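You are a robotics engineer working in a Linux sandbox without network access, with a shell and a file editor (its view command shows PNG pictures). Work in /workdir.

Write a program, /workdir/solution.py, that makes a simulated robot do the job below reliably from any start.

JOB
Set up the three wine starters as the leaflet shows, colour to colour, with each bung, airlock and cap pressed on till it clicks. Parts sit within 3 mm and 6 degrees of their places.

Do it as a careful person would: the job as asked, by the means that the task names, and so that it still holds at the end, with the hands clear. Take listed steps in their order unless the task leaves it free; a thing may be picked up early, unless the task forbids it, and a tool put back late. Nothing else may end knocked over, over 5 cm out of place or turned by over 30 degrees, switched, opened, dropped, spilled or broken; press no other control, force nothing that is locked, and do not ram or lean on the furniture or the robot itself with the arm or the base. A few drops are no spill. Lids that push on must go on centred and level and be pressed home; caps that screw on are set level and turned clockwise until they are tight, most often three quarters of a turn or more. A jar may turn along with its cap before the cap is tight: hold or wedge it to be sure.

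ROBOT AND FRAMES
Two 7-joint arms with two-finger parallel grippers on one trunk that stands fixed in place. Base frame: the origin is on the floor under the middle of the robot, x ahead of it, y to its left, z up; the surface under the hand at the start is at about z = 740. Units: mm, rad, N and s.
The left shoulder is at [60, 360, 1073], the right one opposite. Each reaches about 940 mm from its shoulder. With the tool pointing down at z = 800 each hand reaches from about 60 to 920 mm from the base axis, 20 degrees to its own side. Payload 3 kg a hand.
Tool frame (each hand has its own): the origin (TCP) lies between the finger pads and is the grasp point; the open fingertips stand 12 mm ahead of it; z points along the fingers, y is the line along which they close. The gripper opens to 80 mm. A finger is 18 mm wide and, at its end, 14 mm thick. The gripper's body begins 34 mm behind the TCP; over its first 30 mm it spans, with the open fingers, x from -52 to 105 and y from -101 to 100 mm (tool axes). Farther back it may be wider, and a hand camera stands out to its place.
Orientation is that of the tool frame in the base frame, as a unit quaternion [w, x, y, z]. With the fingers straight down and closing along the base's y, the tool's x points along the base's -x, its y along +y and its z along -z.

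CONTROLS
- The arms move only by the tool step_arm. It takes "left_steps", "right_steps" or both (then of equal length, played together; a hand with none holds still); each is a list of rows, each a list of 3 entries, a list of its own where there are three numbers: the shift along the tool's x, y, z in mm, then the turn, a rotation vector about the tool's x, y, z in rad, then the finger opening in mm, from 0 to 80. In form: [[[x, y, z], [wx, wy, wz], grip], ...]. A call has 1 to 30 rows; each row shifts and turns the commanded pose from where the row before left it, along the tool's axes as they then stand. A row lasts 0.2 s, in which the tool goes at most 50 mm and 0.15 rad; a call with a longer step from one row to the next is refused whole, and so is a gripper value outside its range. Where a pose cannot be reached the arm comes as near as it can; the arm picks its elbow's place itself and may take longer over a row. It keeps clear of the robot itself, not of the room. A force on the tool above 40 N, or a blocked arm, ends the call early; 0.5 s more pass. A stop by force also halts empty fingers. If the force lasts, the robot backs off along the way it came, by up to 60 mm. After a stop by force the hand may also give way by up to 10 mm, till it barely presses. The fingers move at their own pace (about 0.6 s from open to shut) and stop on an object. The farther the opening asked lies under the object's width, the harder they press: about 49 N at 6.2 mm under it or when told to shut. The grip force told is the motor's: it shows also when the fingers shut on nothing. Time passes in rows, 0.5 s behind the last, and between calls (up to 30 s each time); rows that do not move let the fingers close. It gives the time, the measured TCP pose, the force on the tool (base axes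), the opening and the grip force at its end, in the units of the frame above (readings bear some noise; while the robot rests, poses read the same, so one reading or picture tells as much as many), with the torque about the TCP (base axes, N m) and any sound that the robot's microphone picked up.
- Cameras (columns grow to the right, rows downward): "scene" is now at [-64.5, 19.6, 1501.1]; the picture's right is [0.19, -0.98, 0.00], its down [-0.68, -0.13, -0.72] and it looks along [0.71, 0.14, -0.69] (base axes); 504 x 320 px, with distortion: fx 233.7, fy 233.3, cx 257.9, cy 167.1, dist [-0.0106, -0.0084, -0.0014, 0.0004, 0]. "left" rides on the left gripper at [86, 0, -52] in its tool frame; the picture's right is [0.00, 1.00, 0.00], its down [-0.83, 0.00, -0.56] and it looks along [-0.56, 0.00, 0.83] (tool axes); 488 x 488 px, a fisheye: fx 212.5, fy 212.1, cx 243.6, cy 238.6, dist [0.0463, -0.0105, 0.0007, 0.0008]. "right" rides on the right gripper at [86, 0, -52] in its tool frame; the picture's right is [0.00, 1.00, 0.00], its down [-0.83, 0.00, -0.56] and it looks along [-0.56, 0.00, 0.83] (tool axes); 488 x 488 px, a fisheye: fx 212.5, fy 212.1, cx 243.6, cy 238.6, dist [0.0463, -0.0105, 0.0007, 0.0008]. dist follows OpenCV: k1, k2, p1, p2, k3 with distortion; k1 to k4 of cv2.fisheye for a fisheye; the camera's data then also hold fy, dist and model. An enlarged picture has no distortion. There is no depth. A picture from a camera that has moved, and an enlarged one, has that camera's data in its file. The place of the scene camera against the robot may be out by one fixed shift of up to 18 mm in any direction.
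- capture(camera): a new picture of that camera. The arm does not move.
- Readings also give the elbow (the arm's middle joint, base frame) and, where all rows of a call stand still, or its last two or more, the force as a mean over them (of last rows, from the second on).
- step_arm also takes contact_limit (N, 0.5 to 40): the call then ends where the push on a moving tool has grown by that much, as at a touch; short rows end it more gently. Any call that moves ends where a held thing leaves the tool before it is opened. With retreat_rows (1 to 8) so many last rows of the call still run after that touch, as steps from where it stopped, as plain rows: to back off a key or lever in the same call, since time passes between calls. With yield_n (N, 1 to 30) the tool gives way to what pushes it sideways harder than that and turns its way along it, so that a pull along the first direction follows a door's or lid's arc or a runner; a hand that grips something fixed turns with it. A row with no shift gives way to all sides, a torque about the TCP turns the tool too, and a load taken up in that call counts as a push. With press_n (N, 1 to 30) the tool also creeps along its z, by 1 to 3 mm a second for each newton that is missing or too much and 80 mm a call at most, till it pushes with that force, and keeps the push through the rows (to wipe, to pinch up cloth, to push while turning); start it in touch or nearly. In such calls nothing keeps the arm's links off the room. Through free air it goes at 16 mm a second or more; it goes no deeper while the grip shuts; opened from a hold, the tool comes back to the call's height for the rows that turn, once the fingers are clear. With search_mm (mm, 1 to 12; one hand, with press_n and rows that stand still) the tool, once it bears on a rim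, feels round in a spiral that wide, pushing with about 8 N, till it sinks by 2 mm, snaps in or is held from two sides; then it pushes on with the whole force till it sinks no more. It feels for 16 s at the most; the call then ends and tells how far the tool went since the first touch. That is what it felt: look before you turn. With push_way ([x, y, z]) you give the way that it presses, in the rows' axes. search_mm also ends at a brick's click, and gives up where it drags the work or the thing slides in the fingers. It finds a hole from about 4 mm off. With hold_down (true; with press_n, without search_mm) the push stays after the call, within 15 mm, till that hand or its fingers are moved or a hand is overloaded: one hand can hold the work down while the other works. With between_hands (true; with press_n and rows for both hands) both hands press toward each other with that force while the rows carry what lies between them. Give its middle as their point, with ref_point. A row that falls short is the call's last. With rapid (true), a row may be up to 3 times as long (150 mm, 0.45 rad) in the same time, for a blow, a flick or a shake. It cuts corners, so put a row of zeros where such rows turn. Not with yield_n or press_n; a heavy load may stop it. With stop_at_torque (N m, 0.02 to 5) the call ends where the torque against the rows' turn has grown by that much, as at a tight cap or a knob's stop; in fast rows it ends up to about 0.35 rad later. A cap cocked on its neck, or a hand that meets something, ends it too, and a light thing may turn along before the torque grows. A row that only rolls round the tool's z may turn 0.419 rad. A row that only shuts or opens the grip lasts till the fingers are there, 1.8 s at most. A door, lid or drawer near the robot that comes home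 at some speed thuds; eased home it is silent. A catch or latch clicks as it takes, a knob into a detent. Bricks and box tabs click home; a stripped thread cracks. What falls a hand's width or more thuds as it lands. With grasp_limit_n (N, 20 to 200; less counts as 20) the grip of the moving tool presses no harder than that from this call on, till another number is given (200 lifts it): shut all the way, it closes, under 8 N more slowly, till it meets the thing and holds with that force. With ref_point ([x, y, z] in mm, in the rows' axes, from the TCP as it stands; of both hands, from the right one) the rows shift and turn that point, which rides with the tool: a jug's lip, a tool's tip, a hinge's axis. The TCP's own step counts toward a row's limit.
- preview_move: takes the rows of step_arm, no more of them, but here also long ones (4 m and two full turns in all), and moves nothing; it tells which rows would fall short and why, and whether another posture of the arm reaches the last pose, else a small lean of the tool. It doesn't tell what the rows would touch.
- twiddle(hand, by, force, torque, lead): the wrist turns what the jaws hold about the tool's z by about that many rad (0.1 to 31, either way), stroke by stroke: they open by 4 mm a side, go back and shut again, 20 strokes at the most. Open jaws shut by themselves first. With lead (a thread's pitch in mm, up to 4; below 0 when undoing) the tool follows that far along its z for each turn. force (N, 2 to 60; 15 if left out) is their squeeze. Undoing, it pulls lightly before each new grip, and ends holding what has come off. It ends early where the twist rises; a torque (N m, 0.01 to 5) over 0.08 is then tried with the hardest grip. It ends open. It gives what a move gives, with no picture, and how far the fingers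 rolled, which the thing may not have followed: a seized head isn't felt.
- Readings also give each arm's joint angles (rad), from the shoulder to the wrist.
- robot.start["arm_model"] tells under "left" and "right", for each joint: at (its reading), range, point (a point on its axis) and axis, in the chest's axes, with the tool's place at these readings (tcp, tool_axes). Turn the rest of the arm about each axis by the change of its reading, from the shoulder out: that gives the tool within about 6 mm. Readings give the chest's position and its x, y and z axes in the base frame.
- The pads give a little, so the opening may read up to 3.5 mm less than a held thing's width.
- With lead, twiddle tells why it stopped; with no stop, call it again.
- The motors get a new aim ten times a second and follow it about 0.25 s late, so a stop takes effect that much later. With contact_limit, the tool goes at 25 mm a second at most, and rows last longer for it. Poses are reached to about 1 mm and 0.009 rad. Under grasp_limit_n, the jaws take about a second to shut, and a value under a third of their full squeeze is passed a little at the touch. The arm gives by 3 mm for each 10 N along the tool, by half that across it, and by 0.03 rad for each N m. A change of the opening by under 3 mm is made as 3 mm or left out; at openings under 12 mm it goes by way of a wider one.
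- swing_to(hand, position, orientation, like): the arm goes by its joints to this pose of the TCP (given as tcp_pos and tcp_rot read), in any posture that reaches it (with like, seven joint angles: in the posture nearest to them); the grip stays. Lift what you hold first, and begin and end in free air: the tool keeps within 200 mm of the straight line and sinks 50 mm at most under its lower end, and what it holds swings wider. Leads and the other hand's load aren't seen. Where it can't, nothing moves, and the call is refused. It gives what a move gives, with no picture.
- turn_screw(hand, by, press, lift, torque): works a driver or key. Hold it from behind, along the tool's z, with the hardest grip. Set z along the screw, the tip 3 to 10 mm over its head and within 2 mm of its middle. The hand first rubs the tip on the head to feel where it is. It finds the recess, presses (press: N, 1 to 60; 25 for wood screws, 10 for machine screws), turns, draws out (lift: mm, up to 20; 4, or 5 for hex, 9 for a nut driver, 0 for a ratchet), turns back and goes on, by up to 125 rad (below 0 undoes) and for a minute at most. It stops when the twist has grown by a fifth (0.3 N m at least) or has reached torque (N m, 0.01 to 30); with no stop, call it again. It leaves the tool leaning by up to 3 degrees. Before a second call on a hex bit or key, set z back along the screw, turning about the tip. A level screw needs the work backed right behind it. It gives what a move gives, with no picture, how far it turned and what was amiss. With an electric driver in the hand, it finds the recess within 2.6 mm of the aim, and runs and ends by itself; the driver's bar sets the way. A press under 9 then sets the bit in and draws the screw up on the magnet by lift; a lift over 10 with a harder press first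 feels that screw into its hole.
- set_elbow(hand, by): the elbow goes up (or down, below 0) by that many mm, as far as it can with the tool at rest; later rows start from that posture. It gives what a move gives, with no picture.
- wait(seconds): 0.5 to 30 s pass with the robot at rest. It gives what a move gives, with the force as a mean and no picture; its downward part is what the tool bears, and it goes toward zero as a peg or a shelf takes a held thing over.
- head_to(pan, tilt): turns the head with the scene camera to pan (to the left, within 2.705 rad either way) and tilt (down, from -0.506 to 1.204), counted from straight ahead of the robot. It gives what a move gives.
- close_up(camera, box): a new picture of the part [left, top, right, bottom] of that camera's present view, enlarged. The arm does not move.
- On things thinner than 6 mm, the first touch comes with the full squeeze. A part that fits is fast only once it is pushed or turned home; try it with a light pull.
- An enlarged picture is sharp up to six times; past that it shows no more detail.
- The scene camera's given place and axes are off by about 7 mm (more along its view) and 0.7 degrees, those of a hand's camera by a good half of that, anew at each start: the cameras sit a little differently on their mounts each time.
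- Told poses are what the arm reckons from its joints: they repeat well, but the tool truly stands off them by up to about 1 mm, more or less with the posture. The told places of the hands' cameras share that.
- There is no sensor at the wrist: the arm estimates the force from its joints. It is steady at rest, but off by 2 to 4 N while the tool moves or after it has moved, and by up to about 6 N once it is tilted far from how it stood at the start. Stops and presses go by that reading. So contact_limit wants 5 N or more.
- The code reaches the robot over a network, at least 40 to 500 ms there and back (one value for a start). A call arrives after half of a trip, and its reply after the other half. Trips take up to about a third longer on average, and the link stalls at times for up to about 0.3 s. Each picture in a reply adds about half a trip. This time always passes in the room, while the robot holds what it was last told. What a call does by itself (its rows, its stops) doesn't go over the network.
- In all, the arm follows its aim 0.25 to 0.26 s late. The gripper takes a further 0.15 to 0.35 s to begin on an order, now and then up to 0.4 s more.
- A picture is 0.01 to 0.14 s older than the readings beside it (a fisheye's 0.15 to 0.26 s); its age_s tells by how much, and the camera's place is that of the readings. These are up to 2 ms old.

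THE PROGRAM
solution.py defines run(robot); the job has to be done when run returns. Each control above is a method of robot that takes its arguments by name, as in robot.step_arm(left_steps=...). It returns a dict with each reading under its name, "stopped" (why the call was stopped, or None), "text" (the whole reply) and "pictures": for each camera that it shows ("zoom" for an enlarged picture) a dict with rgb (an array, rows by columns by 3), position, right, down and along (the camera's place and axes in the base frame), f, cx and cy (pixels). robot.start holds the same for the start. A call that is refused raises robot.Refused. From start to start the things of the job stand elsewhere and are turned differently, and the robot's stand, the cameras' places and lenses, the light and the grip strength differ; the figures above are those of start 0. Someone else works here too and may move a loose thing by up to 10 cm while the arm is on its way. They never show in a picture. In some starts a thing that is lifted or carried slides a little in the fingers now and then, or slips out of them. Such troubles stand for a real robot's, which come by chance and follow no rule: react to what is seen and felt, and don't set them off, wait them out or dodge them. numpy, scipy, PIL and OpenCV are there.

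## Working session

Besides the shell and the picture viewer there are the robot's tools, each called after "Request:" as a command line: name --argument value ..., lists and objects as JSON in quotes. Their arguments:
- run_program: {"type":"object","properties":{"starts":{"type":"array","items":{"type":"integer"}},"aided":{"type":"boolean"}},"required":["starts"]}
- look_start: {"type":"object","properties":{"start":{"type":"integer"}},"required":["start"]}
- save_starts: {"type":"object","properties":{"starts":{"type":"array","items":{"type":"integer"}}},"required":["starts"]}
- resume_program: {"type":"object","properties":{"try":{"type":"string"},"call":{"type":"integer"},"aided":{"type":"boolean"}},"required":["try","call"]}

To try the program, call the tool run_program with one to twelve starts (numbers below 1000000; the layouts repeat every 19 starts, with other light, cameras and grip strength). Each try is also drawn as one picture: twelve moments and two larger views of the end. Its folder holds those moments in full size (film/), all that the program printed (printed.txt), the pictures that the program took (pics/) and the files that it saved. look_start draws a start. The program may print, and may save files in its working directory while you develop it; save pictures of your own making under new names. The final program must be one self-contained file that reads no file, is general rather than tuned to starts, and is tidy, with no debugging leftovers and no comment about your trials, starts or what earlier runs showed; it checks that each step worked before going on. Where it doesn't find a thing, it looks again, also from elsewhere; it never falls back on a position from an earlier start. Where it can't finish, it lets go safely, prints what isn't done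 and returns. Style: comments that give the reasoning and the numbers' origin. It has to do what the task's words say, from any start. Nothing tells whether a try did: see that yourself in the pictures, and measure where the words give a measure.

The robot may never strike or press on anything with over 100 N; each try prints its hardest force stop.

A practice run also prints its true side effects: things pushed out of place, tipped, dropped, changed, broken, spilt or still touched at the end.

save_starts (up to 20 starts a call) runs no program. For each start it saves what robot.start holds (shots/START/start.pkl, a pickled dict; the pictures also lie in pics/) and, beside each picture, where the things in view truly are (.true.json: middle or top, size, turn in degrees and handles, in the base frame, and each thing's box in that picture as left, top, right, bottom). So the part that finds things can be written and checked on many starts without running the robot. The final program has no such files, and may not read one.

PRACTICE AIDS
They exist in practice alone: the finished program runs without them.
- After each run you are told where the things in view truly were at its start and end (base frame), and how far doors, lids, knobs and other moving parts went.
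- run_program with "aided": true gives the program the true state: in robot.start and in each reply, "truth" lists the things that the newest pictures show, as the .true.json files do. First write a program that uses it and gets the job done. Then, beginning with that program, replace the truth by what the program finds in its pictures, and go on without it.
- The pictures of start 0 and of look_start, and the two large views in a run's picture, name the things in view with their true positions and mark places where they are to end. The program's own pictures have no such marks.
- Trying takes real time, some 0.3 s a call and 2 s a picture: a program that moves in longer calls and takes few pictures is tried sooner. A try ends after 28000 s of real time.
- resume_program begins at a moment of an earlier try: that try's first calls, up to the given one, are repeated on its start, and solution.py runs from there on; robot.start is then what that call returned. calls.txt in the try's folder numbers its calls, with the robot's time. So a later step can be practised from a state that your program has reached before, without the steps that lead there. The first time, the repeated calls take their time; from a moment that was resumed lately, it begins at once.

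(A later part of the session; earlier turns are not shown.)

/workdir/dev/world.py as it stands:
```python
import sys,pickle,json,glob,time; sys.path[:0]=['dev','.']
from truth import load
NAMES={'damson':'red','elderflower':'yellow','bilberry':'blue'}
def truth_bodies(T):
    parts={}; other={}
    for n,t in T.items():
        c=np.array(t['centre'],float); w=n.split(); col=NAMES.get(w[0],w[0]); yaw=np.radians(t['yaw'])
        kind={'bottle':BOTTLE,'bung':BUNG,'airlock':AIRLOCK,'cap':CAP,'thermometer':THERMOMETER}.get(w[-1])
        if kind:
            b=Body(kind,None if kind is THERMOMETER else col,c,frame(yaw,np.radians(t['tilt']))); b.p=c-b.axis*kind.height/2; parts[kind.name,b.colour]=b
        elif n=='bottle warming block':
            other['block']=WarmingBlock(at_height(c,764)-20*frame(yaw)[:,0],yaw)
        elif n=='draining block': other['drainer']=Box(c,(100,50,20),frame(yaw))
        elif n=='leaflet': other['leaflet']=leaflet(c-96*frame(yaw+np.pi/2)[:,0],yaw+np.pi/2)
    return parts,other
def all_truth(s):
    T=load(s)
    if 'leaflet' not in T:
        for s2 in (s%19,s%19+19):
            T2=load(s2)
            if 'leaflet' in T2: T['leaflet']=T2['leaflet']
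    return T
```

```bash
cd /workdir; cat src/c_plan.py src/d_arm.py
```

```text
# ----------------------------------------------------------------------------- where a hand can go

class Relief:
    """Height maps of things, in cells of 1 mm.

    Nothing overhangs in them, so a hand that is clear at a pose is also clear on its way straight down to it.
    """
    CORNER, CELLS = np.array([-100, -1100]), np.array([1400, 2200])

    def __init__(self, things):
        self.pieces = sorted((piece for thing in things for piece in thing.pieces()), key=lambda c: c[:, 2].max())
        self.maps = {}

    def cells(self, points):
        return np.clip(points[..., :2] - self.CORNER + 0.5, 0, self.CELLS - 1).astype(np.int32)

    def height(self, points, margin):
        """The top of the highest thing within margin of each point's plumb line."""
        if margin not in self.maps:
            grid = self.maps[margin] = np.full(self.CELLS[::-1], TABLE, np.float32)
            for piece in self.pieces:
                hull, top = cv2.convexHull(self.cells(piece)), float(piece[:, 2].max())
                cv2.fillConvexPoly(grid, hull, top)
                cv2.polylines(grid, [hull], True, top, 2 * margin)
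        cells = self.cells(points)
        return self.maps[margin][cells[..., 1], cells[..., 0]]


def carried(points, p, R):
    """Points given in the tool frame, for each of several poses."""
    return np.float32(points) @ np.float32(R).swapaxes(-1, -2) + np.float32(p)[:, None]


class Linkage:
    """An arm's joints, to judge which poses it reaches in its usual posture, with the elbow up."""
    FREE = [0, 1, 3, 4, 5, 6]      # the third joint swings the elbow sideways, and is left at 0
    HIGH = 1035.0                  # TCP height at which any part passes over finished starters

    def __init__(self, start, side):
        model = {key: np.array(value, float) for key, value in start["arm_model"][side].items()}
        origin, chest = np.array(start["chest position"], float), np.array(start["chest axes"], float)
        self.at, self.range = model["at"], model["range"]
        self.points, self.axes = origin + model["point"] @ chest, unit(model["axis"] @ chest)
        self.tool = origin + model["tcp"] @ chest, model["tool_axes"] @ chest
        self.shoulder, self.side, self.sense = self.points[0], np.sign(self.points[0, 1]), np.sign(self.axes[0, 2])

    def forward(self, q):
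        """For rows of joint angles: a point on each joint's axis, the axes, and the tool's pose."""
        R, t, points, axes = np.tile(np.eye(3), (len(q), 1, 1)), np.zeros((len(q), 3)), [], []
        for j in range(7):
            points.append(R @ self.points[j] + t)
            axes.append(R @ self.axes[j])
            R = R @ rot(np.outer(q[:, j] - self.at[j], self.axes[j]))
            t = points[-1] - R @ self.points[j]
        return np.stack(points, 1), np.stack(axes, 1), R @ self.tool[0] + t, R @ self.tool[1].T

    def bearing(self, p):
        return np.arctan2(p[..., 1] - self.shoulder[1], p[..., 0] - self.shoulder[0])

    def yaw(self, p, R):
        """The tool's turn about the vertical, counted within the range that the last joint allows there."""
        yaw = np.arctan2(-R[..., 1, 0] - R[..., 0, 1], R[..., 1, 1] - R[..., 0, 0])
        middle = self.bearing(p) - self.sense * self.range[6].mean()
        return middle + wrap(yaw - middle)

    def solve(self, p, R):
        """Joint angles for poses, by damped Newton steps; also the joints' places and whether the poses were met."""
        q = np.tile([0, 0.4, 0, 1.6, 0, 1.1, 0], (len(p), 1))
        q[:, 0] = self.sense * self.bearing(p)
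        q[:, 6] = q[:, 0] - self.sense * self.yaw(p, R)
        for _ in range(11):
            points, axes, tcp, tool = self.forward(q)
            miss = np.c_[(p - tcp) / 300, rotvec(R @ tool.swapaxes(1, 2))]      # 300 mm count like 1 rad
            slopes = np.concatenate([np.cross(axes, (tcp[:, None] - points) / 300), axes], -1)[:, self.FREE]
            step = np.linalg.solve(slopes @ slopes.swapaxes(1, 2) + 0.003 * np.eye(6), slopes @ miss[..., None])[..., 0]
            q[:, self.FREE] += step * np.minimum(1, 0.5 / (norm(step) + 1e-9))[:, None]
        return q, points, norm(miss) < 0.01

    def strain(self, p, R, relief):
        """A cost for the posture at each pose, endless where it is out of reach or the forearm meets something.

        The arm is stretched where the fourth joint nears 0.47, and its wrist may flip where the sixth nears 0.
        """
        q, points, met = self.solve(p, R)
        room = np.minimum(q - self.range[:, 0], self.range[:, 1] - q).min(1)
        forearm = points[:, 4:5] + np.array([0, 0.3, 0.6])[:, None] * (points[:, 3:4] - points[:, 4:5])
        clear = (forearm[..., 2] - 65 > relief.height(forearm, 70)).all(1)
        clear &= np.minimum(self.side * p[:, 1], self.side * points[:, 4, 1]) > -320      # of the other arm, parked
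        cost = (np.maximum(0.9 - q[:, 3], 0) * 4 + np.maximum(0.5 - q[:, 5], 0) * 6
                + np.maximum(np.abs(q[:, 4]) - 1.0, 0) * 3 + np.maximum(0.5 - room, 0))
        fine = met & clear & (room > 0.15) & (q[:, 3] > 0.6) & (q[:, 5] > 0.1) & (np.abs(q[:, 4]) < 1.7)
        return np.where(fine, cost, np.inf)

    def cost(self, p, R, opening, relief):
        """A cost for going down to each pose from high above. It grows with tilt, nearness to things and strain."""
        cost = 1.5 * np.arccos(np.clip(-R[:, 2, 2], -1, 1)) ** 2
        spread = np.multiply.outer(opening / 2, np.sign(FINGER_POINTS) * [0, 1, 0])
        fingers, hand = carried(FINGER_POINTS + spread, p, R), carried(HAND_POINTS, p, R)
        # Things are known to 1 or 2 mm; the fingers have to go close, the rest of the hand should not.
        for margin, price in ((1, np.inf), (3, 1.5), (6, 0.4)):
            cost[(fingers[..., 2] < relief.height(fingers, margin) + 1).any(1)] += price
        for margin, price in ((3, np.inf), (6, 2.5), (12, 0.8), (20, 0.3)):
            cost[(hand[..., 2] < relief.height(hand, margin) + margin).any(1)] += price
        for place in (p, np.c_[p[:, :2], np.maximum(p[:, 2], self.HIGH)]):
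            left = np.isfinite(cost)
            if left.any():
                cost[left] += self.strain(place[left], R[left], relief)
        return cost


# ----------------------------------------------------------------------------- how to hold a part

SLANTS = np.radians(np.arange(-180, 180, 5))      # from the part's axis to the fingers, about the closing line
SPINS = np.radians(np.arange(0, 360, 10))         # round the part's axis
MOST_TILT = np.radians(56)                        # beyond it the wrist comes down among the things
SPARE = 10.0                                      # how much wider than a part the fingers open


@dataclass
class Grip:
    """A way to hold a part, whatever the spin round its axis."""
    turn: np.ndarray         # the tool's axes in the part's frame
    height: float            # where along the part's axis the TCP is
    width: float
    back: float = 0.0        # how far short of that axis it stays

    def pose(self, body, spin):
        R = body.R @ frame(spin) @ self.turn
        return body.point(self.height) - self.back * R[:, 2], R


def grips_for(body):
    """Grips across each band, as deep as the pads' corners (12 ahead, 9 aside) can go with 2 mm to spare."""
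    depths = 12 * np.abs(np.cos(SLANTS)) + 9 * np.abs(np.sin(SLANTS)) + 2
    grips = [Grip(turn, high - depth if body.lean > 2.4 else low + depth, width)
             for low, high, width in body.kind.bands for turn, depth in zip(tool_axes(0, SLANTS), depths)]
    if body.kind is THERMOMETER:
        # Where something stands close to it: with the pads past the dial on the stem's side, or on the dial's faces.
        low, high, width = body.kind.bands[0]
        grips += [Grip(turn, height, width) for turn in tool_axes(0, SLANTS) for height in (low + 2, low + 7)]
        grips += [Grip(rot([side * np.pi / 2, 0, 0]), (low + high) / 2, high - low, width / 2) for side in (-1, 1)]
    return grips


def rate_grips(linkage, bodies, grips, relief):
    """For each of bodies and each of grips: the cost of holding it so with the best spin, and that spin."""
    turns, heights, widths, backs = (np.array([getattr(grip, name) for grip in grips])
                                     for name in ("turn", "height", "width", "back"))
    turns = frame(SPINS) @ turns[:, None]
    axes, ends = np.array([body.R for body in bodies]), np.array([body.p for body in bodies])
    rises = np.einsum("bi,gsij->bgsj", axes[:, 2], turns)      # how much each tool axis points up
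    level = (np.abs(rises[..., 1]) < 0.05) | (backs > 0)[:, None]
    usable = np.argwhere(level & (rises[..., 2] < -np.cos(MOST_TILT)))
    cost = np.full(level.shape, np.inf)
    for first in range(0, len(usable), 2000):
        b, g, s = usable[first:first + 2000].T
        R = axes[b] @ turns[g, s]
        p = ends[b] + heights[g, None] * axes[b, :, 2] - backs[g, None] * R[:, :, 2]
        cost[b, g, s] = linkage.cost(p, R, widths[g] + SPARE, relief)
    return cost.min(-1), SPINS[cost.argmin(-1)]


@dataclass
class Move:
    """One arm takes a part with one grip and sets it down at a place."""
    cost: float
    arm: object
    grip: Grip
    take_spin: float
    put_spin: float
    place: Body


def cheapest_moves(arms, parts, places, around_parts, around_places):
    """The cheapest move to each of places, or from each of parts; one of the two lists holds a single body."""
    best = [Move(np.inf, *[None] * 5)] * max(len(parts), len(places))
    single, relief = (parts, around_parts) if len(parts) == 1 else (places, around_places)
    for arm in arms:
        grips = grips_for(parts[0])
        costs, spins = rate_grips(arm.linkage, single, grips, relief)
        usable = np.isfinite(costs[0])
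        if not usable.any():
            continue
        grips, ends = [grip for grip, ok in zip(grips, usable) if ok], [(costs[:, usable], spins[:, usable])]
        if single is parts:
            ends.append(rate_grips(arm.linkage, places, grips, around_places))
        else:
            ends.insert(0, rate_grips(arm.linkage, parts, grips, around_parts))
        take, take_spins, put, put_spins = np.broadcast_arrays(*ends[0], *ends[1])
        total = take + put + (0 if arm.busy else 0.3)      # changing arms takes time
        total = total + [0.5 * (grip.back > 0) for grip in grips]
        for n, g in enumerate(total.argmin(1)):
            if total[n, g] < best[n].cost:
                best[n] = Move(total[n, g], arm, grips[g], take_spins[n, g], put_spins[n, g], places[n % len(places)])
    return best


def resting_places(part, relief, table):
    """Ways in which the part could lie or stand at a few roomy spots, well within the table and the arms' reach."""
    grid = table_grid(CELL)[::10, ::10][cv2.erode(np.uint8(table), np.ones((41, 41)))[::10, ::10] > 0]
    grid = grid[(np.abs(grid[:, 0] - 560) < 170) & (np.abs(grid[:, 1]) < 500)]
    room = sum(relief.height(grid, margin) == TABLE for margin in (50, 90, 130))
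    score, spots = np.where(room > 0, room - norm(grid - part.p) / 600, -np.inf), []
    while len(spots) < 5 and np.isfinite(score.max()):
        spots.append(grid[score.argmax()])
        score[norm(grid - spots[-1]) < 130] = -np.inf
    return [Body(part.kind, part.colour, spot + UP * part.kind.rest_height(lean), frame(yaw, lean))
            for spot in spots for lean in part.kind.leans if lean < 2.4
            for yaw in (SPINS[::3] if lean else [0.0])]


def plan_move(arms, part, goal, around_part, around_goal, table):
    """The move to the goal or, where no one grip serves well at both ends, to a place at which to grip anew."""
    direct, = cheapest_moves(arms, [part], [goal], around_part, around_goal)
    places = resting_places(part, around_part, table) if direct.cost > 5 else []
    if not places:
        return direct
    detours = cheapest_moves(arms, [part], places, around_part, around_part)
    for detour, onward in zip(detours, cheapest_moves(arms, places, [goal], around_part, around_goal)):
        detour.cost += min(onward.cost, 20) + 1.5      # where no move leads on, a further detour may
    return min(direct, *detours, key=lambda move: move.cost)


def plan_views(arms, spot, relief):
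    """An arm and two poses from which its camera sees a spot from near, from two sides, past whatever stands there."""
    plans = []
    for arm in arms:
        inward = unit(at_height(arm.linkage.shoulder - spot, 0))
        places = np.array([spot + back * inward + height * UP for back in (0, 60, 130) for height in (150, 210, 290)])
        p, R = places.repeat(len(SPINS), 0), np.tile(tool_axes(SPINS), (len(places), 1, 1))
        sight = p + R @ arm.camera[0] - spot
        line = spot + 10 * UP + np.linspace(0.05, 1, 40)[:, None, None] * sight
        cost = (arm.linkage.cost(p, R, np.full(len(p), 80.0), relief) + norm(sight) / 80 + (0 if arm.busy else 1)
                + 4 * (line[..., 2] < relief.height(line, 8)).any(0)
                + 4 * (unit(sight)[:, 2] > 0.8)      # from straight above, a bottle's label does not show
                + 20 * ((unit(-sight) * (R @ arm.camera[1][:, 2])).sum(1) < 0.85))
        apart = norm(unit(sight)[:, None] - unit(sight))
        pairs = cost[:, None] + cost + 12 * np.maximum(0.5 - apart, 0)
        best = np.unravel_index(pairs.argmin(), pairs.shape)
        plans.append((pairs[best], arm, [(p[k], R[k]) for k in best]))
    cost, arm, poses = min(plans, key=lambda plan: plan[0])
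    return arm, poses if np.isfinite(cost) else []


# ----------------------------------------------------------------------------- moving an arm

class Arm:
    """One arm with its gripper and its camera."""
    STEP, TURN = 48.0, 0.14      # a little under what one row may do
    TOUCH = 6.0                  # N; the force reading strays by up to 4 N while the arm moves

    def __init__(self, robot, side):
        self.robot, self.side = robot, side
        self.linkage = Linkage(robot.start, side)
        self.busy, self.load, self.opening, self.clicked = False, None, 80.0, False
        self.note(robot.start)
        self.gain, self.mount = np.ones(3), np.zeros(6)
        picture = robot.start["pictures"][side]
        eye, axes = camera_pose(picture)
        self.camera = (eye - self.p) @ self.R, self.R.T @ axes      # in the tool frame
        self.gain = white_balance(self.view(picture))

    def note(self, reply):
        """Takes the readings from a reply."""
        w, x, y, z = reply[f"{self.side}_tcp_rot"]
        self.is_at(np.array(reply[f"{self.side}_tcp_pos"], float), Rotation.from_quat([x, y, z, w]).as_matrix())
        self.width, self.joints = reply[f"{self.side}_grip_width"], reply[f"{self.side}_joint angles"]
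        self.clicked |= any(word in str(reply.get("heard")) for word in ("snap", "click"))
        return reply

    def is_at(self, p, R):
        self.p, self.R = p, R
        if self.load:
            part, offset, turn = self.load
            part.p, part.R = p + R @ offset, R @ turn

    def hold(self, part):
        """From now on the part moves with the hand, as it lies to it now."""
        if part.kind is BUNG:      # its rubber is squashed to the fingers' opening
            ahead = unit(np.cross(self.R[:, 1], part.axis))
            part.R = np.array([ahead, np.cross(part.axis, ahead), part.axis]).T
            part.stretch[1] = self.width / (2 * BUNG.radius)
        self.load = part, (part.p - self.p) @ self.R, self.R.T @ part.R

    def view(self, picture):
        """Makes a view of a new picture, which also tells where the hand has come to rest."""
        eye, axes = camera_pose(picture)
        R = axes @ self.camera[1].T
        self.is_at(eye - R @ self.camera[0], R)
        return View(picture, self.gain, self.mount, (self.p, self.R), self.width)

    def look(self):
        return self.view(self.robot.capture(camera=self.side)["pictures"][self.side])

    def look_closely(self, wide, points):
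        """An enlarged picture of the points, chosen in the wide view. It is sharp up to six times."""
        pixels = wide.project(points)
        half = np.clip(np.ptp(pixels, axis=0).max() * 0.6 + 8, wide.shape[0] / 12, wide.shape[0] / 2 - 1)
        middle = np.clip((pixels.min(0) + pixels.max(0)) / 2, half, wide.shape - half)
        box = [int(v) for v in (*(middle - half), *(middle + half))]
        return self.view(self.robot.close_up(camera=self.side, box=box)["pictures"]["zoom"])

    def way(self, start, end, step):
        """Poses from start to end, a row apart and eased at both ends, so that no corner is cut.

        The tool turns about the vertical the way that the last joint allows and tilts evenly;
        what is upright in the fingers at both ends stays so.
        """
        yaws = [self.linkage.yaw(*pose) for pose in (start, end)]
        tilts = [rotvec(tool_axes(yaw).T @ R) for yaw, (_, R) in zip(yaws, (start, end))]
        size = max(norm(end[0] - start[0]) / step, (abs(yaws[1] - yaws[0]) + norm(tilts[1] - tilts[0])) / self.TURN)
        count = 1 if size < 0.3 else int(np.ceil(size)) + 2
        shares = np.cumsum([min(k + 1, count - k, 3) for k in range(count)])
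        shares = shares / shares[-1]
        return (start[0] + np.outer(shares, end[0] - start[0]),
                tool_axes(yaws[0] + shares * (yaws[1] - yaws[0])) @ rot(tilts[0] + np.outer(shares, tilts[1] - tilts[0])))

    def rows(self, poses, step):
        rows, (p, R) = [], (self.p, self.R)
        for pose in poses:
            for next_p, next_R in zip(*self.way((p, R), pose, step)):
                rows.append([((next_p - p) @ R).tolist(), rotvec(R.T @ next_R).tolist(), self.opening])
                p, R = next_p, next_R
        return rows

    def play(self, rows, **options):
        """Plays rows until one of them is stopped, and gives the replies."""
        replies = []
        for first in range(0, len(rows), 30):
            replies.append(self.note(self.robot.step_arm(**{f"{self.side}_steps": rows[first:first + 30]}, **options)))
            if replies[-1]["stopped"]:
                break
        return replies

    def still(self):
        return [[0, 0, 0], [0, 0, 0], self.opening]

    def go(self, *poses):
        """Through free air. A last row at rest lets the hand settle, since pictures are a little old."""
        stopped = self.play(self.rows(poses, self.STEP) + [self.still()])[-1]["stopped"]
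        if stopped or norm(self.p - poses[-1][0]) > 10:
            raise Trouble(f"the {self.side} hand did not get there: {stopped or 'out of reach'}")

    def rise(self, by):
        self.go((self.p + by * UP, self.R))

    def feel(self, p, R, limit=TOUCH, step=4.0):
        """Goes slowly to a pose, but stops where the push has grown by limit, and then eases off by itself."""
        self.play(self.rows([(p, R)], step), contact_limit=limit)

    def lower(self, p, R):
        """Feels its way down to a pose and tells whether it got there. One stop may be the reading's doing."""
        for _ in range(2):
            self.feel(p, R)
            if self.p[2] - p[2] < 1.5:
                return True
        return False

    def set_fingers(self, opening):
        self.opening = float(opening)
        self.play([self.still()])

    def grips(self, grip):
        """Whether the shut fingers stand as far apart as the grip is wide. The pads give 3 mm, a rubber bung 9."""
        return 0.7 * grip.width - 2.5 < self.width < grip.width + 3

    def let_go(self, opening):
        if self.load:
            self.load[0].stretch[:] = 1
        self.load = None
        self.set_fingers(opening)

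    def pose_for(self, place):
        """The pose that brings the load to a place, with the least turn."""
        part = self.load[0]
        turn = rot(unit(np.cross(part.axis, place.axis)) * np.arccos(np.clip(part.axis @ place.axis, -1, 1)))
        return place.p + turn @ (self.p - part.p), turn @ self.R

    def straighten(self):
        """The arm lets its elbow drift aside, till the first joint may end at its stop. This swings it back up.

        The tool strays meanwhile and may sink by 50 mm, so it first rises that far over the leaflet, the highest thing.
        """
        if np.abs(self.linkage.solve(self.p[None], self.R[None])[0][0] - self.joints).max() > 0.8:
            self.go((at_height(self.p, max(self.p[2], TABLE + LEAFLET_LENGTH + 50)), self.R))
            x, y, z, w = Rotation.from_matrix(self.R).as_quat().tolist()
            with suppress(self.robot.Refused):      # the drifted posture will most likely do as well
                self.note(self.robot.swing_to(hand=self.side, position=self.p.tolist(), orientation=[w, x, y, z],
                                              like=self.linkage.solve(self.p[None], self.R[None])[0][0].tolist()))

    def travel(self, p, R, things):
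        """Up, across and down to a pose, with the hand and its load 20 mm above all parts and whatever else is there."""
        self.straighten()
        points = [HAND_POINTS, FINGER_POINTS + np.sign(FINGER_POINTS) * [0, self.opening / 2, 0]]
        if self.load:
            points.append((self.load[0].skin() - self.p) @ self.R)
        places, turns = self.way((self.p, self.R), (p, R), 15.0)
        points = carried(np.vstack(points), np.vstack([self.p, places]) * [1, 1, 0], np.vstack([self.R[None], turns]))
        highest = max([TABLE + BOTTLE.height] + [t.skin()[:, 2].max() for t in things if isinstance(t, Body)])
        z = (np.maximum(Relief(things).height(points, 15), highest) + 20 - points[..., 2]).max()
        self.go((at_height(self.p, max(self.p[2], z)), self.R), (at_height(p, max(p[2], z)), R))
        if not self.load:
            self.straighten()
        self.go((p, R))
```

```bash
cd /workdir; cat src/e_job.py; cat dev/shim.py dev/rs.py mkr.py
```

```text
# ----------------------------------------------------------------------------- the job

class Job:
    HOVER = 45.0                      # over a part, to look at it before taking it
    PRESSES = (24.0, 30.0, 35.0)      # N, tried in turn; the arm itself gives up at 40
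    TRIES = 8                         # moves for one part, detours and mishaps included

    def __init__(self, robot):
        self.robot = robot
        self.arms = [Arm(robot, side) for side in ("left", "right")]
        self.parts = {}               # by kind and colour, each where it was last seen
        self.home, self.lost = [], []
        self.block = self.drainer = self.leaflet = self.table = None

    def things(self, *but):
        things = [*self.block.things(), self.drainer, self.leaflet, *self.parts.values()] if self.block else []
        return [thing for thing in things if thing is not None and thing not in but]

    def stack(self, part):
        """What carries the part when it is home, from the block upward."""
        if part.kind is THERMOMETER:
            return [self.block.pocket]
        return [self.block.rings[part.colour]] + [self.parts[k, part.colour] for k in STACK[:STACK.index(part.kind)]]

    def goal(self, part):
        return Body(part.kind, part.colour, at_height(self.stack(part)[-1].p, TABLE + part.kind.seat))

    # ------------------------------------------------------------------------- the two arms

    def park(self, arm):
        """High and out at its own side, where the other arm does not come."""
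        arm.travel(np.array([400, arm.linkage.side * 500, 1080]), tool_axes(0), self.things())
        arm.busy = False

    def use(self, arm):
        for other in self.arms:
            if other.busy and other is not arm:
                self.park(other)
        arm.busy = True

    # ------------------------------------------------------------------------- finding things

    def tour(self, places):
        """Views by each arm from (x, y to its own side, yaw), from higher than anything on the table."""
        views = {arm: [] for arm in self.arms}
        for arm in self.arms:
            self.use(arm)
            for x, y, yaw in places:
                side = arm.linkage.side
                arm.travel(np.array([x, side * y, 1080]), tool_axes(side * yaw), self.things())
                views[arm].append(arm.look())
        return views

    def calibrate(self, arm, block):
        """Finds how the camera sits on the hand, from views of the rings at three yaws and two heights.

        The hand stays over the bottles, which are 120 high, and short of where the leaflet can be.
        """
        side, shoulder = arm.linkage.side, at_height(arm.linkage.shoulder, 0)
        reach = np.array([np.clip(block.p[0], 400, 620), block.p[1], 0]) - shoulder
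        over = shoulder + reach * min(1, 680 / norm(reach))
        self.use(arm)
        views = []
        for p, yaw in (((680, side * 250, 1080), -2.0), (over + 1010 * UP, -2.6), (over + 940 * UP, -1.0),
                       (over + 1010 * UP, 0.6)):
            arm.go((np.array(p, float), tool_axes(side * yaw)))
            views.append(arm.look())
        share, _, arm.mount = fit_block(block, views, [], calibrate=True)
        if share < 0.5:
            raise Trouble("the rings of the warming block do not show clearly")
        return views

    def survey(self):
        """Calibrates both cameras and finds everything; where something is missing, it looks again from elsewhere."""
        views = {arm: [arm.view(self.robot.start["pictures"][arm.side])] for arm in self.arms}
        for arm in self.arms:
            arm.go((at_height(arm.p, 1080), arm.R))
            self.park(arm)
            views[arm].append(arm.look())
        for places in ([(500, 150, 0.0)], [(650, 0, -1.5), (400, 300, -1.5)], None):
            block = find_block(sum(views.values(), []))
            if block or not places:
                break
            views = self.tour(places)
        if not block:
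            raise Trouble("the warming block was not found")
        for arm in self.arms:
            views[arm] += self.calibrate(arm, block)
            for view in views[arm]:
                view.remount(arm.mount)
        views = sum(views.values(), [])
        for places in ([(600, 400, 0.0), (650, 50, 0.0)], [(400, 100, -1.5), (700, 450, -2.5)], None):
            try:
                return self.take_stock(block, views)
            except Trouble:
                if not places:
                    raise
                views += sum(self.tour(places).values(), [])

    def take_stock(self, block, views):
        """The plainest parts come first, so that their colour is not taken for that of a fainter one."""
        parts, scene = [], block.things()
        for kind, least in ((BUNG, 0.55), (CAP, 0.6), (BOTTLE, 0.25)):
            for colour in COLOURS:
                found = candidates(Body(kind, colour, (0, 0, TABLE + kind.found_at)), views, scene + parts)
                if not found or found[0][0] < least:
                    raise Trouble(f"the {colour} {kind.name} was not found")
                fit_resting(found[0][1], views, scene + parts)
                parts.append(found[0][1])
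        airlocks = find_airlocks(parts[:3], views, scene + parts)
        if not airlocks:
            raise Trouble("the airlocks were not found")
        drainer = draining_block(parts[:3], airlocks)
        parts += airlocks
        card = find_leaflet(views, scene + parts + [drainer], beyond=block.p[0])
        if not card:
            raise Trouble("the leaflet was not found")
        self.block, self.drainer, self.leaflet = block, drainer, card
        self.parts = {(part.kind, part.colour): part for part in parts}
        self.table = find_table(views, self.things())
        # From afar the thermometer is only a hint. It is looked at closely when its turn comes.
        thermometer = Body(THERMOMETER, None, (0, 0, 0), frame(0.0, np.pi))
        thermometer.p = likeliest_spot(thermometer, views, self.things(), self.table, []) + THERMOMETER.height * UP
        self.parts[THERMOMETER, None] = thermometer
        self.lost.append(thermometer)

    def locate(self, part):
        """Finds a part anew: where it last was, then at the likeliest spots round there, then all over the table."""
        scene, spot, tried, views = self.things(part), part.point(part.kind.bulk), [], []
        for attempt in range(8):
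            spot = at_height(spot, Relief([self.block.plate, self.drainer]).height(spot, 1))
            arm, poses = plan_views(self.arms, spot, Relief(scene))
            close = []
            for pose in poses:
                self.use(arm)
                arm.travel(*pose, self.things())
                views.append(arm.look())
                close.append(arm.look_closely(views[-1], Box(spot + 25 * UP, (45, 45, 25)).skin(100)))
            if close:
                body = recognise(part, spot, close, scene)
                if is_there(body, close, scene):
                    part.p, part.R = body.p, body.R
                    self.lost.remove(part)
                    return
            tried.append(spot)
            if attempt == 3 or not views:
                views += sum(self.tour([(450, 400, 0.0), (700, 350, -2.0), (600, 0, -1.0)]).values(), [])
            spot = likeliest_spot(part, views, scene, self.table, tried)
        raise Trouble(f"the {part} was not found again")

    def find_block_again(self, view):
        """Measures the block in a view, since the told poses stray by a millimetre from one posture to the next."""
        if fit_block(self.block, [view], self.things(), shift=5.0)[0] < 0.4:
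            block = find_block([view])
            if block:
                self.block.place(block.p, block.yaw)
            if fit_block(self.block, [view], self.things(*self.home))[0] < 0.3:
                raise Trouble("the warming block does not show where it was")
        for part in self.home:
            part.p = at_height(self.stack(part)[0].p, part.p[2])

    # ------------------------------------------------------------------------- taking a part

    def confirm(self, arm, part, within):
        """Measures a resting part anew; it has to lie within so many mm of where it was believed to be."""
        scene, before, close = self.things(part), part.copy(), [arm.look_closely(arm.look(), part.skin())]
        fit_resting(part, close, scene)
        if is_gone(part, close, scene) or norm(part.middle - before.middle) > within:
            self.lost.append(part)
            raise Trouble(f"the {part} is not where it was")

    def take(self, part, move):
        """Looks at the part from above it and again between the open fingers, as someone may move it till then."""
        arm = move.arm
        self.use(arm)
        arm.opening = move.grip.width + SPARE
        p, R = move.grip.pose(part, move.take_spin)
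        arm.travel(p + self.HOVER * UP, R, self.things())
        self.confirm(arm, part, within=8)
        p, R = move.grip.pose(part, move.take_spin)
        arm.go((at_height(p, arm.p[2]), R))
        if not arm.lower(p, R):
            self.lost.append(part)
            raise Trouble(f"the fingers met something on their way to the {part}")
        self.confirm(arm, part, within=4)
        arm.set_fingers(0)
        if not arm.grips(move.grip):
            raise Trouble(f"the fingers closed to {arm.width} mm on the {part}")
        across = arm.R[:, 1]      # the pads centre it
        part.p = part.p - across * (across @ (part.point(move.grip.height) - arm.p))
        arm.hold(part)

    # ------------------------------------------------------------------------- setting it down

    def aim(self, part, move, at_home, offset):
        """Looks at the part in the fingers, where it may have slid, and at its place; brings it straight over that."""
        arm, scene, under = move.arm, self.things(part), self.stack(part)[-2:]
        for _ in range(3):
            if not arm.grips(move.grip):
                raise Trouble(f"the {part} has slipped out")
            arm.hold(part)
            wide = arm.look()
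            close = [arm.look_closely(wide, np.vstack([part.skin(), under[-1].skin() if at_home else part.p]))]
            fit([part], close, scene, (3, 0.5, 3), (0.02, 0.05, 0), arm.R, arm.p, reaches=(10, 6, 3, 1.5, 1.2))
            if not is_there(part, close, scene):
                raise Trouble(f"the {part} does not show in the fingers")
            arm.hold(part)
            if at_home:
                self.find_block_again(wide)
                if part.kind is not BOTTLE:
                    fit(under, close, self.things(), (1.5, 1.5, 0), reaches=(3, 2, 1.2))
                move.place = self.goal(part)
                move.place.p += offset * unit(at_height(part.middle - wide.eye, 0))
            p, R = arm.pose_for(move.place)
            p = p + self.lift(part, at_home) * UP
            small = norm(p - arm.p) < 4 and norm(rotvec(arm.R.T @ R)) < 0.05
            arm.go((p, R))
            if small:
                return

    @staticmethod
    def lift(part, at_home):
        """How far over its place a part is held for aiming; the airlock would hide the bung's hole from nearer."""
        return (part.kind.entry + (30 if part.kind is AIRLOCK else 20)) if at_home else 35

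    def lower_into(self, arm, part, place):
        """Down till it touches. Tells whether that is at its place, give or take the errors of the heights."""
        p, R = arm.pose_for(place)
        for limit in (arm.TOUCH, arm.TOUCH, 10.0):
            arm.feel(p - 5 * UP, R, limit)
            if part.p[2] - place.p[2] < 4:
                return True
        return False

    def press(self, arm):
        """Pushes down, harder each time, till a click is heard. The arm gives 0.7 mm for each newton."""
        for force in self.PRESSES:
            if not arm.clicked:
                arm.feel(arm.p - (0.75 * force + 4) * UP, arm.R, force, step=2.0)
        return arm.clicked

    def put(self, part, move, at_home):
        arm = move.arm
        p, R = move.grip.pose(move.place, move.put_spin)
        arm.travel(p + self.lift(part, at_home) * UP, R, self.things(part))
        for offset in (0, 1.5, -1.5, 3, -3):      # along the camera's sight, which it judges least well
            self.aim(part, move, at_home, offset)
            arm.clicked = False
            if self.lower_into(arm, part, move.place):
                if not at_home or part.kind not in CLICKING or self.press(arm):
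                    break
            arm.rise(move.place.p[2] + self.lift(part, at_home) - part.p[2])
        else:
            raise Trouble(f"the {part} did not go into its place")
        arm.let_go(move.grip.width + SPARE)
        part.p, part.R = move.place.p.copy(), move.place.R
        arm.rise(self.HOVER)
        if at_home:
            self.confirm(arm, part, within=5)
            self.home.append(part)
        else:
            self.lost.append(part)      # it may roll a little as it is let go

    def recover(self, part, move, origin):
        """Frees the hand after a mishap: a part still held goes back where it came from."""
        arm = move.arm
        if arm.load and arm.grips(move.grip):
            p, R = move.grip.pose(origin, move.take_spin)
            arm.travel(p + self.HOVER * UP, R, self.things(part))
            arm.go((at_height(arm.pose_for(origin)[0], arm.p[2]), arm.pose_for(origin)[1]))
            self.lower_into(arm, part, origin)
            arm.let_go(move.grip.width + SPARE)
            part.p, part.R = origin.p, origin.R
        elif arm.load or arm.opening == 0:
            arm.let_go(move.grip.width + SPARE)
            part.p, part.R = at_height(part.p, TABLE), np.eye(3)
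            if part not in self.lost:
                self.lost.append(part)

    # ------------------------------------------------------------------------- the steps

    def plan(self, part):
        around_goal = self.things(part, *self.stack(part)[1:])
        return plan_move(self.arms, part, self.goal(part), Relief(self.things(part)), Relief(around_goal), self.table)

    def install(self, part):
        for _ in range(self.TRIES):
            if part in self.lost:
                self.locate(part)
            move, origin = self.plan(part), None
            if not np.isfinite(move.cost):
                raise Trouble(f"no grip reaches the {part}")
            try:
                self.take(part, move)
                origin = part.copy()
                self.put(part, move, at_home=norm(move.place.p - self.goal(part).p) < 1)
            except Trouble as trouble:
                print(f"Trying again: {trouble}.")
                self.recover(part, move, origin)
            if part in self.home:
                return
        raise Trouble(f"the {part} could not be put in place")

    def do(self):
        self.survey()
        for kind in STACK:
            for colour in COLOURS:
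                self.install(self.parts[kind, colour])
        self.install(self.parts[THERMOMETER, None])

    def finish(self):
        """Takes the hands clear; what one of them still holds is first set down where it is."""
        for arm in self.arms:
            if arm.load:
                arm.feel(arm.p - (arm.load[0].skin()[:, 2].min() - TABLE) * UP, arm.R)
                arm.let_go(arm.width + SPARE)
            if arm.busy:
                self.park(arm)


def run(robot):
    job = Job(robot)
    try:
        job.do()
        print("The three starters and the thermometer are set up.")
    except (Trouble, robot.Refused) as trouble:
        print(f"Stopped: {trouble}.")
        print("Not done:", ", ".join(str(part) for part in job.parts.values() if part not in job.home) or "everything")
    try:
        job.finish()
    except (Trouble, robot.Refused) as trouble:
        print(f"The hands could not be parked: {trouble}.")


# ---- dev shim
import pickle as _pk, time as _tm, traceback as _tb
_NAMES={'red':'damson','yellow':'elderflower','blue':'bilberry'}
class _Proxy:
    def __init__(s,robot):
        s.__dict__.update(_r=robot,truth={},n=0,t=0.0,last=None,joints={},pics=0,f=open('log.txt','w'))
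        s._take(robot.start)
    def _take(s,r):
        for t in r.get('truth') or []: s.truth[t['name']]=dict(t,n=s.n)
        s.joints.update({h:r[h+'_joint angles'] for h in('left','right') if h+'_joint angles' in r})
        s.__dict__.update(t=r.get('time',s.t),last=r)
    def __getattr__(s,k):
        a=getattr(s._r,k)
        if k in('start','Refused'): return a
        def call(**kw):
            before=s.joints.get(kw.get('hand'))
            r=a(**kw); s.__dict__['n']+=1; s.__dict__['pics']+=k in('capture','close_up'); s._take(r)
            if k=='swing_to': _log('   swing',kw['hand'],'from',before,'to',r[kw['hand']+'_joint angles'])
            if r.get('stopped') or r.get('heard'):
                side='left' if 'left_steps' in kw else 'right'
                _log(f"   [{k} lim={kw.get('contact_limit')}] stop={str(r.get('stopped')).split(': ')[-1][:24]} heard={r.get('heard')} F={r.get(side+'_wrist_force')} z={r.get(side+'_tcp_pos',[0,0,0])[2]} w={r.get(side+'_grip_width')}")
            return r
        return call
_P=None
def _log(*a):
    print(f'{_P.n:4d} {_P.t:6.1f}',*a,file=_P.f,flush=True)
def _true(part):
    for n,t in _P.truth.items():
        w=n.split()
        if w[-1]==part.kind.name and (part.colour is None or w[0] in (part.colour,_NAMES[part.colour])): return t
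def _err(part):
    t=_true(part)
    est=f'{part.middle.round(1)} lean {np.degrees(part.lean):.1f}'
    if not t: return est
    return f"{est} err {(part.middle-t['centre']).round(1)} tilt {t['tilt']} age {_P.n-t['n']}"
def _state(job):
    return dict(n=_P.n,parts={(k.name,c):(b.p.copy(),b.R.copy()) for (k,c),b in job.parts.items()},home=[(b.kind.name,b.colour) for b in job.home],
        lost=[(b.kind.name,b.colour) for b in job.lost],block=job.block and (job.block.p.copy(),job.block.yaw),
        boxes=[b and (b.middle,b.half,b.R) for b in (job.drainer,job.leaflet)],table=None if job.table is None else np.packbits(job.table),
        arms=[dict(gain=a.gain,mount=a.mount,busy=a.busy,opening=a.opening,width=a.width) for a in job.arms])
_S=[]
def _wrap(cls,name,after=None,before=None):
    f=getattr(cls,name)
    def g(self,*a,**k):
        if before: before(self,*a)
        t=_tm.process_time()
        try: r=f(self,*a,**k)
        except Trouble as e:
            _log(name,'TROUBLE',e)
            if 'get there' in str(e): _log('   ',{k:v for k,v in _P.last.items() if any(w in k for w in('tcp','joint','elbow'))},_P.last['text'].split('head pan')[-1][:400])
            raise
        if after: after(self,r,_tm.process_time()-t,*a)
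        return r
    setattr(cls,name,g)
def _snap(job,what):
    _S.append(dict(_state(job),what=what)); _pk.dump(_S,open('states.pkl','wb'))
def _a_survey(job,r,dt):
    _log('survey cpu',round(dt),'block',job.block.p.round(1),round(np.degrees(job.block.yaw),1),[a.mount.round(3).tolist() for a in job.arms])
    for b in job.parts.values(): _log('  ',b,_err(b))
    _snap(job,'survey')
_wrap(Job,'survey',_a_survey)
_wrap(Job,'install',lambda j,r,dt,p:_log('installed',p,'cpu',round(dt)),lambda j,p:(_snap(j,'install '+str(p)),_log('=====',p)))
_wrap(Job,'plan',lambda j,m,dt,p:_log('plan',round(m.cost,2),*([m.arm.side,'slant',round(np.degrees(np.arctan2(-m.grip.turn[0,2],-m.grip.turn[2,2]))),'h',round(m.grip.height,1),'w',m.grip.width,'spins',np.degrees([m.take_spin,m.put_spin]).round(),'to',m.place.p.round(),round(m.place.lean,2)] if m.arm else []),'cpu',round(dt,1)))
_wrap(Job,'locate',lambda j,r,dt,p:(_log('located',p,_err(p),'cpu',round(dt)),_snap(j,'located')))
def _inhand(a,p):
    t=_true(p); return (np.array(t['centre'])-a.p)@a.R if t else np.zeros(3)
def _rel(j,p,m,h):
    a=m.arm; t=_true(p); u=j.stack(p)[-1]; tu=_true(u) if u.kind not in(RING,POCKET) else None
    out=f" slid(tool) {(_inhand(a,p)-_P.h0).round(1)}"
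    if h and t and tu:
        ah=unit(at_height(-a.R[:,0],0)); e=(p.middle-t['centre'])-(u.middle-tu['centre']); out+=f' REL ahead {e@ah:.1f} across {e@a.R[:,1]:.1f}'
    return out
_wrap(Job,'take',lambda j,r,dt,p,m:(_P.__dict__.update(h0=_inhand(m.arm,p)),_log('taken',_err(p),'w',m.arm.width),_snap(j,'taken')))
_wrap(Job,'aim',lambda j,r,dt,p,m,h,*o:(_log('aimed',_err(p),_rel(j,p,m,h)),_snap(j,'aimed')))
_wrap(Job,'lower_into',lambda j,r,dt,a,p,pl:_log('lowered',r,_err(p),'over',round(p.p[2]-pl.p[2],1)))
_wrap(Job,'press',lambda j,r,dt,a,*x:_log('pressed',r,_err(a.load[0]) if a.load else None))
_wrap(Job,'put',lambda j,r,dt,p,*a:(_log('put',_err(p)),_snap(j,'put')))
_fit,_is,_fb,_vi=fit,is_there,fit_block,View.__init__
_C=[]
def _vinit(v,pic,gain,mount,pose,opening):
    _vi(v,pic,gain,mount,pose,opening); v.tag=dict(k=_P.pics,gain=np.array(gain),mount=np.array(mount),opening=opening)
View.__init__=_vinit
def _d(t):
    return (t.kind.name,t.colour,t.p.copy(),t.R.copy(),t.stretch.copy()) if isinstance(t,Body) else (t.middle,t.half,t.R)
def _rec(what,bodies,views,scene,**k):
    import inspect
    _C.append(dict(what=what,n=_P.n,by=[f.function for f in inspect.stack()[2:5]],bodies=[_d(b) for b in bodies],views=[v.tag for v in views],scene=[_d(t) for t in scene],truth=_true(bodies[0]),**k))
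def fit(bodies,views,scene,*a,**k):
    old=bodies[0].copy()
    if _P.verbose: _rec('fit',bodies,views,scene,a=a,k=k)
    r=_fit(bodies,views,scene,*a,**k)
    if _P.verbose: _log('    fit',bodies[-1],np.round(r,2),'moved',(bodies[0].middle-old.middle).round(1),round(np.degrees(norm(bodies[0].axis-old.axis)),1))
    return r
def fit_block(block,*a,**k):
    old=block.p.copy(); r=_fb(block,*a,**k); _log('    fit_block',round(r[0],2),r[1],'moved',(block.p-old).round(1)); return r
LENIENT=False
def is_there(body,views,scene):
    _rec('is',[body],views,scene); _pk.dump(_C,open('cases.pkl','wb'))
    m=edge_match(body,views,[edge_field(v,body.colour) for v in views],scene,np.zeros((1,3)))[0]
    r=_is(body,views,scene); t=_true(body); near=bool(t and _P.n-t['n']<2 and norm(body.middle-t['centre'])<4)
    _log('    is_there',body,round(m,2),r,'WRONG' if t and r!=near and body.kind is not THERMOMETER else ''); return r or (LENIENT and near)
def _restore(job,st):
    kinds={k.name:k for k in (*STACK,THERMOMETER)}
    job.parts={(kinds[k],c):Body(kinds[k],c,*v) for (k,c),v in st['parts'].items()}
    job.home=[job.parts[kinds[k],c] for k,c in st['home']]; job.lost=[job.parts[kinds[k],c] for k,c in st['lost']]
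    job.block=WarmingBlock(*st['block']); job.drainer,job.leaflet=[Box(*b) for b in st['boxes']]
    sh=table_grid(CELL).shape[:2]; job.table=np.unpackbits(st['table'])[:sh[0]*sh[1]].reshape(sh)>0
    for a,d in zip(job.arms,st['arms']): a.__dict__.update(d)
_run=run
def run(robot):
    global _P
    _P=_Proxy(robot); _P.__dict__['verbose']=False
    _wrap(Job,'survey',lambda *a:_P.__dict__.update(verbose=True))
    try: _run(_P)
    except Exception:
        _log(_tb.format_exc()); print(_tb.format_exc()[-700:])
import sys,os; sys.path[:0]=['dev','.']
exec(open('dev/t_cal.py').read().split("if __name__")[0]); exec(''.join(open(f'src/{n}.py').read() for n in('c_plan','d_arm','e_job'))+open('dev/world.py').read())
np.set_printoptions(linewidth=200,precision=2,suppress=True)
KINDS={k.name:k for k in (*STACK,THERMOMETER)}
class Run:
    def __init__(s,name):
        s.d=f'runs/{name}/'; s.S=pickle.load(open(s.d+'states.pkl','rb'))
        s.files=sorted(os.path.basename(f)[:-4] for f in glob.glob(s.d+'pics/*.png'))
    def state(s,i):
        st=s.S[i]; j=Job.__new__(Job)
        j.parts={(KINDS[k],c):Body(KINDS[k],c,*v) for (k,c),v in st['parts'].items()}
        j.home=[j.parts[KINDS[k],c] for k,c in st['home']]; j.lost=[j.parts[KINDS[k],c] for k,c in st['lost']]
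        j.block=WarmingBlock(*st['block']); j.drainer,j.leaflet=[Box(*b) for b in st['boxes']]
        sh=table_grid(CELL).shape[:2]; j.table=np.unpackbits(st['table'])[:sh[0]*sh[1]].reshape(sh)>0
        return j
    def view(s,f,opening=44,side=None):
        i=s.files.index(f)
        if side is None:
            side=next(x.split('_')[1] for x in s.files[i::-1] if x.split('_')[1] in('left','right'))
        a=s.S[0]['arms'][side=='right']
        return mk(loadpic(s.d+'pics/'+f),a['gain'],a['mount'],opening)
    def zooms(s): return [f for f in s.files if 'zoom' in f]
def sheet(ims,cols,w=480,out='/tmp/m.png'):
    ims=[cv2.resize(i,(w,w),interpolation=cv2.INTER_AREA) for i in ims]
    while len(ims)%cols: ims.append(ims[0]*0)
    cv2.imwrite(out,np.vstack([np.hstack(ims[i:i+cols]) for i in range(0,len(ims),cols)]))
ALLK={k.name:k for k in (*STACK,THERMOMETER,RING,POCKET)}
def thing(d):
    if len(d)==3: return Box(*d)
    b=Body(ALLK[d[0]],d[1],d[2],d[3]); b.stretch=d[4].copy(); return b
def cases(name):
    d=f'runs/{name}/'; fs=sorted((os.path.basename(f)[:-4] for f in glob.glob(d+'pics/*.png')),key=lambda f:int(f.split('_')[0])); fs=[f for f in fs if not f.startswith('000')]
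    for c in pickle.load(open(d+'cases.pkl','rb')):
        c['files']=[d+'pics/'+fs[v['k']-1] for v in c['views']]; c['run']=name
        yield c
def load_case(c):
    V=[mk(loadpic(f),v['gain'],v['mount'],v['opening']) for f,v in zip(c['files'],c['views'])]
    B=[thing(d) for d in c['bodies']]; S=[thing(d) for d in c['scene']]
    S=[t for t in S if not(isinstance(t,Body) and any(t.kind is b.kind and t.colour==b.colour for b in B))]
    return B,V,S
# mkr.py run what_substring [extra.py]: builds a solution that resumes from a saved state; prints the call number
import sys,pickle,base64,subprocess,zlib
run,what=sys.argv[1:3]
S=pickle.load(open(f'runs/{run}/states.pkl','rb'))
st=S[int(what)] if what.lstrip('-').isdigit() else next(s for s in S if what in s['what'])
subprocess.run(['./mk.sh','dev'])
body=open(sys.argv[3]).read() if len(sys.argv)>3 else ''
open('solution.py','a').write(f'''
import base64 as _b64, zlib as _zl
_ST=_pk.loads(_zl.decompress(_b64.b64decode({base64.b64encode(zlib.compress(pickle.dumps(st)))!r})))
_init=Job.__init__
def _init2(job,robot):
    start0=_pk.loads(_zl.decompress(_b64.b64decode({base64.b64encode(zlib.compress(pickle.dumps({k:v for k,v in pickle.load(open("shots/0/start.pkl","rb")).items() if k=="arm_model"})))!r})))
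    st=robot._r.start; st.setdefault('arm_model',start0['arm_model'])
    st['pictures']=dict(st.get('pictures') or {{}})
    for side in ('left','right'): st['pictures'][side]=robot.capture(camera=side)['pictures'][side]
    _init(job,robot); _restore(job,_ST); _P.__dict__['verbose']=True; _snap(job,'resumed')
Job.__init__=_init2
Job.survey=lambda job:None
_inst=Job.install
Job.install=lambda job,part:None if part in job.home else _inst(job,part)
'''+body)
print('resume at call',st['n'],st['what'])
```

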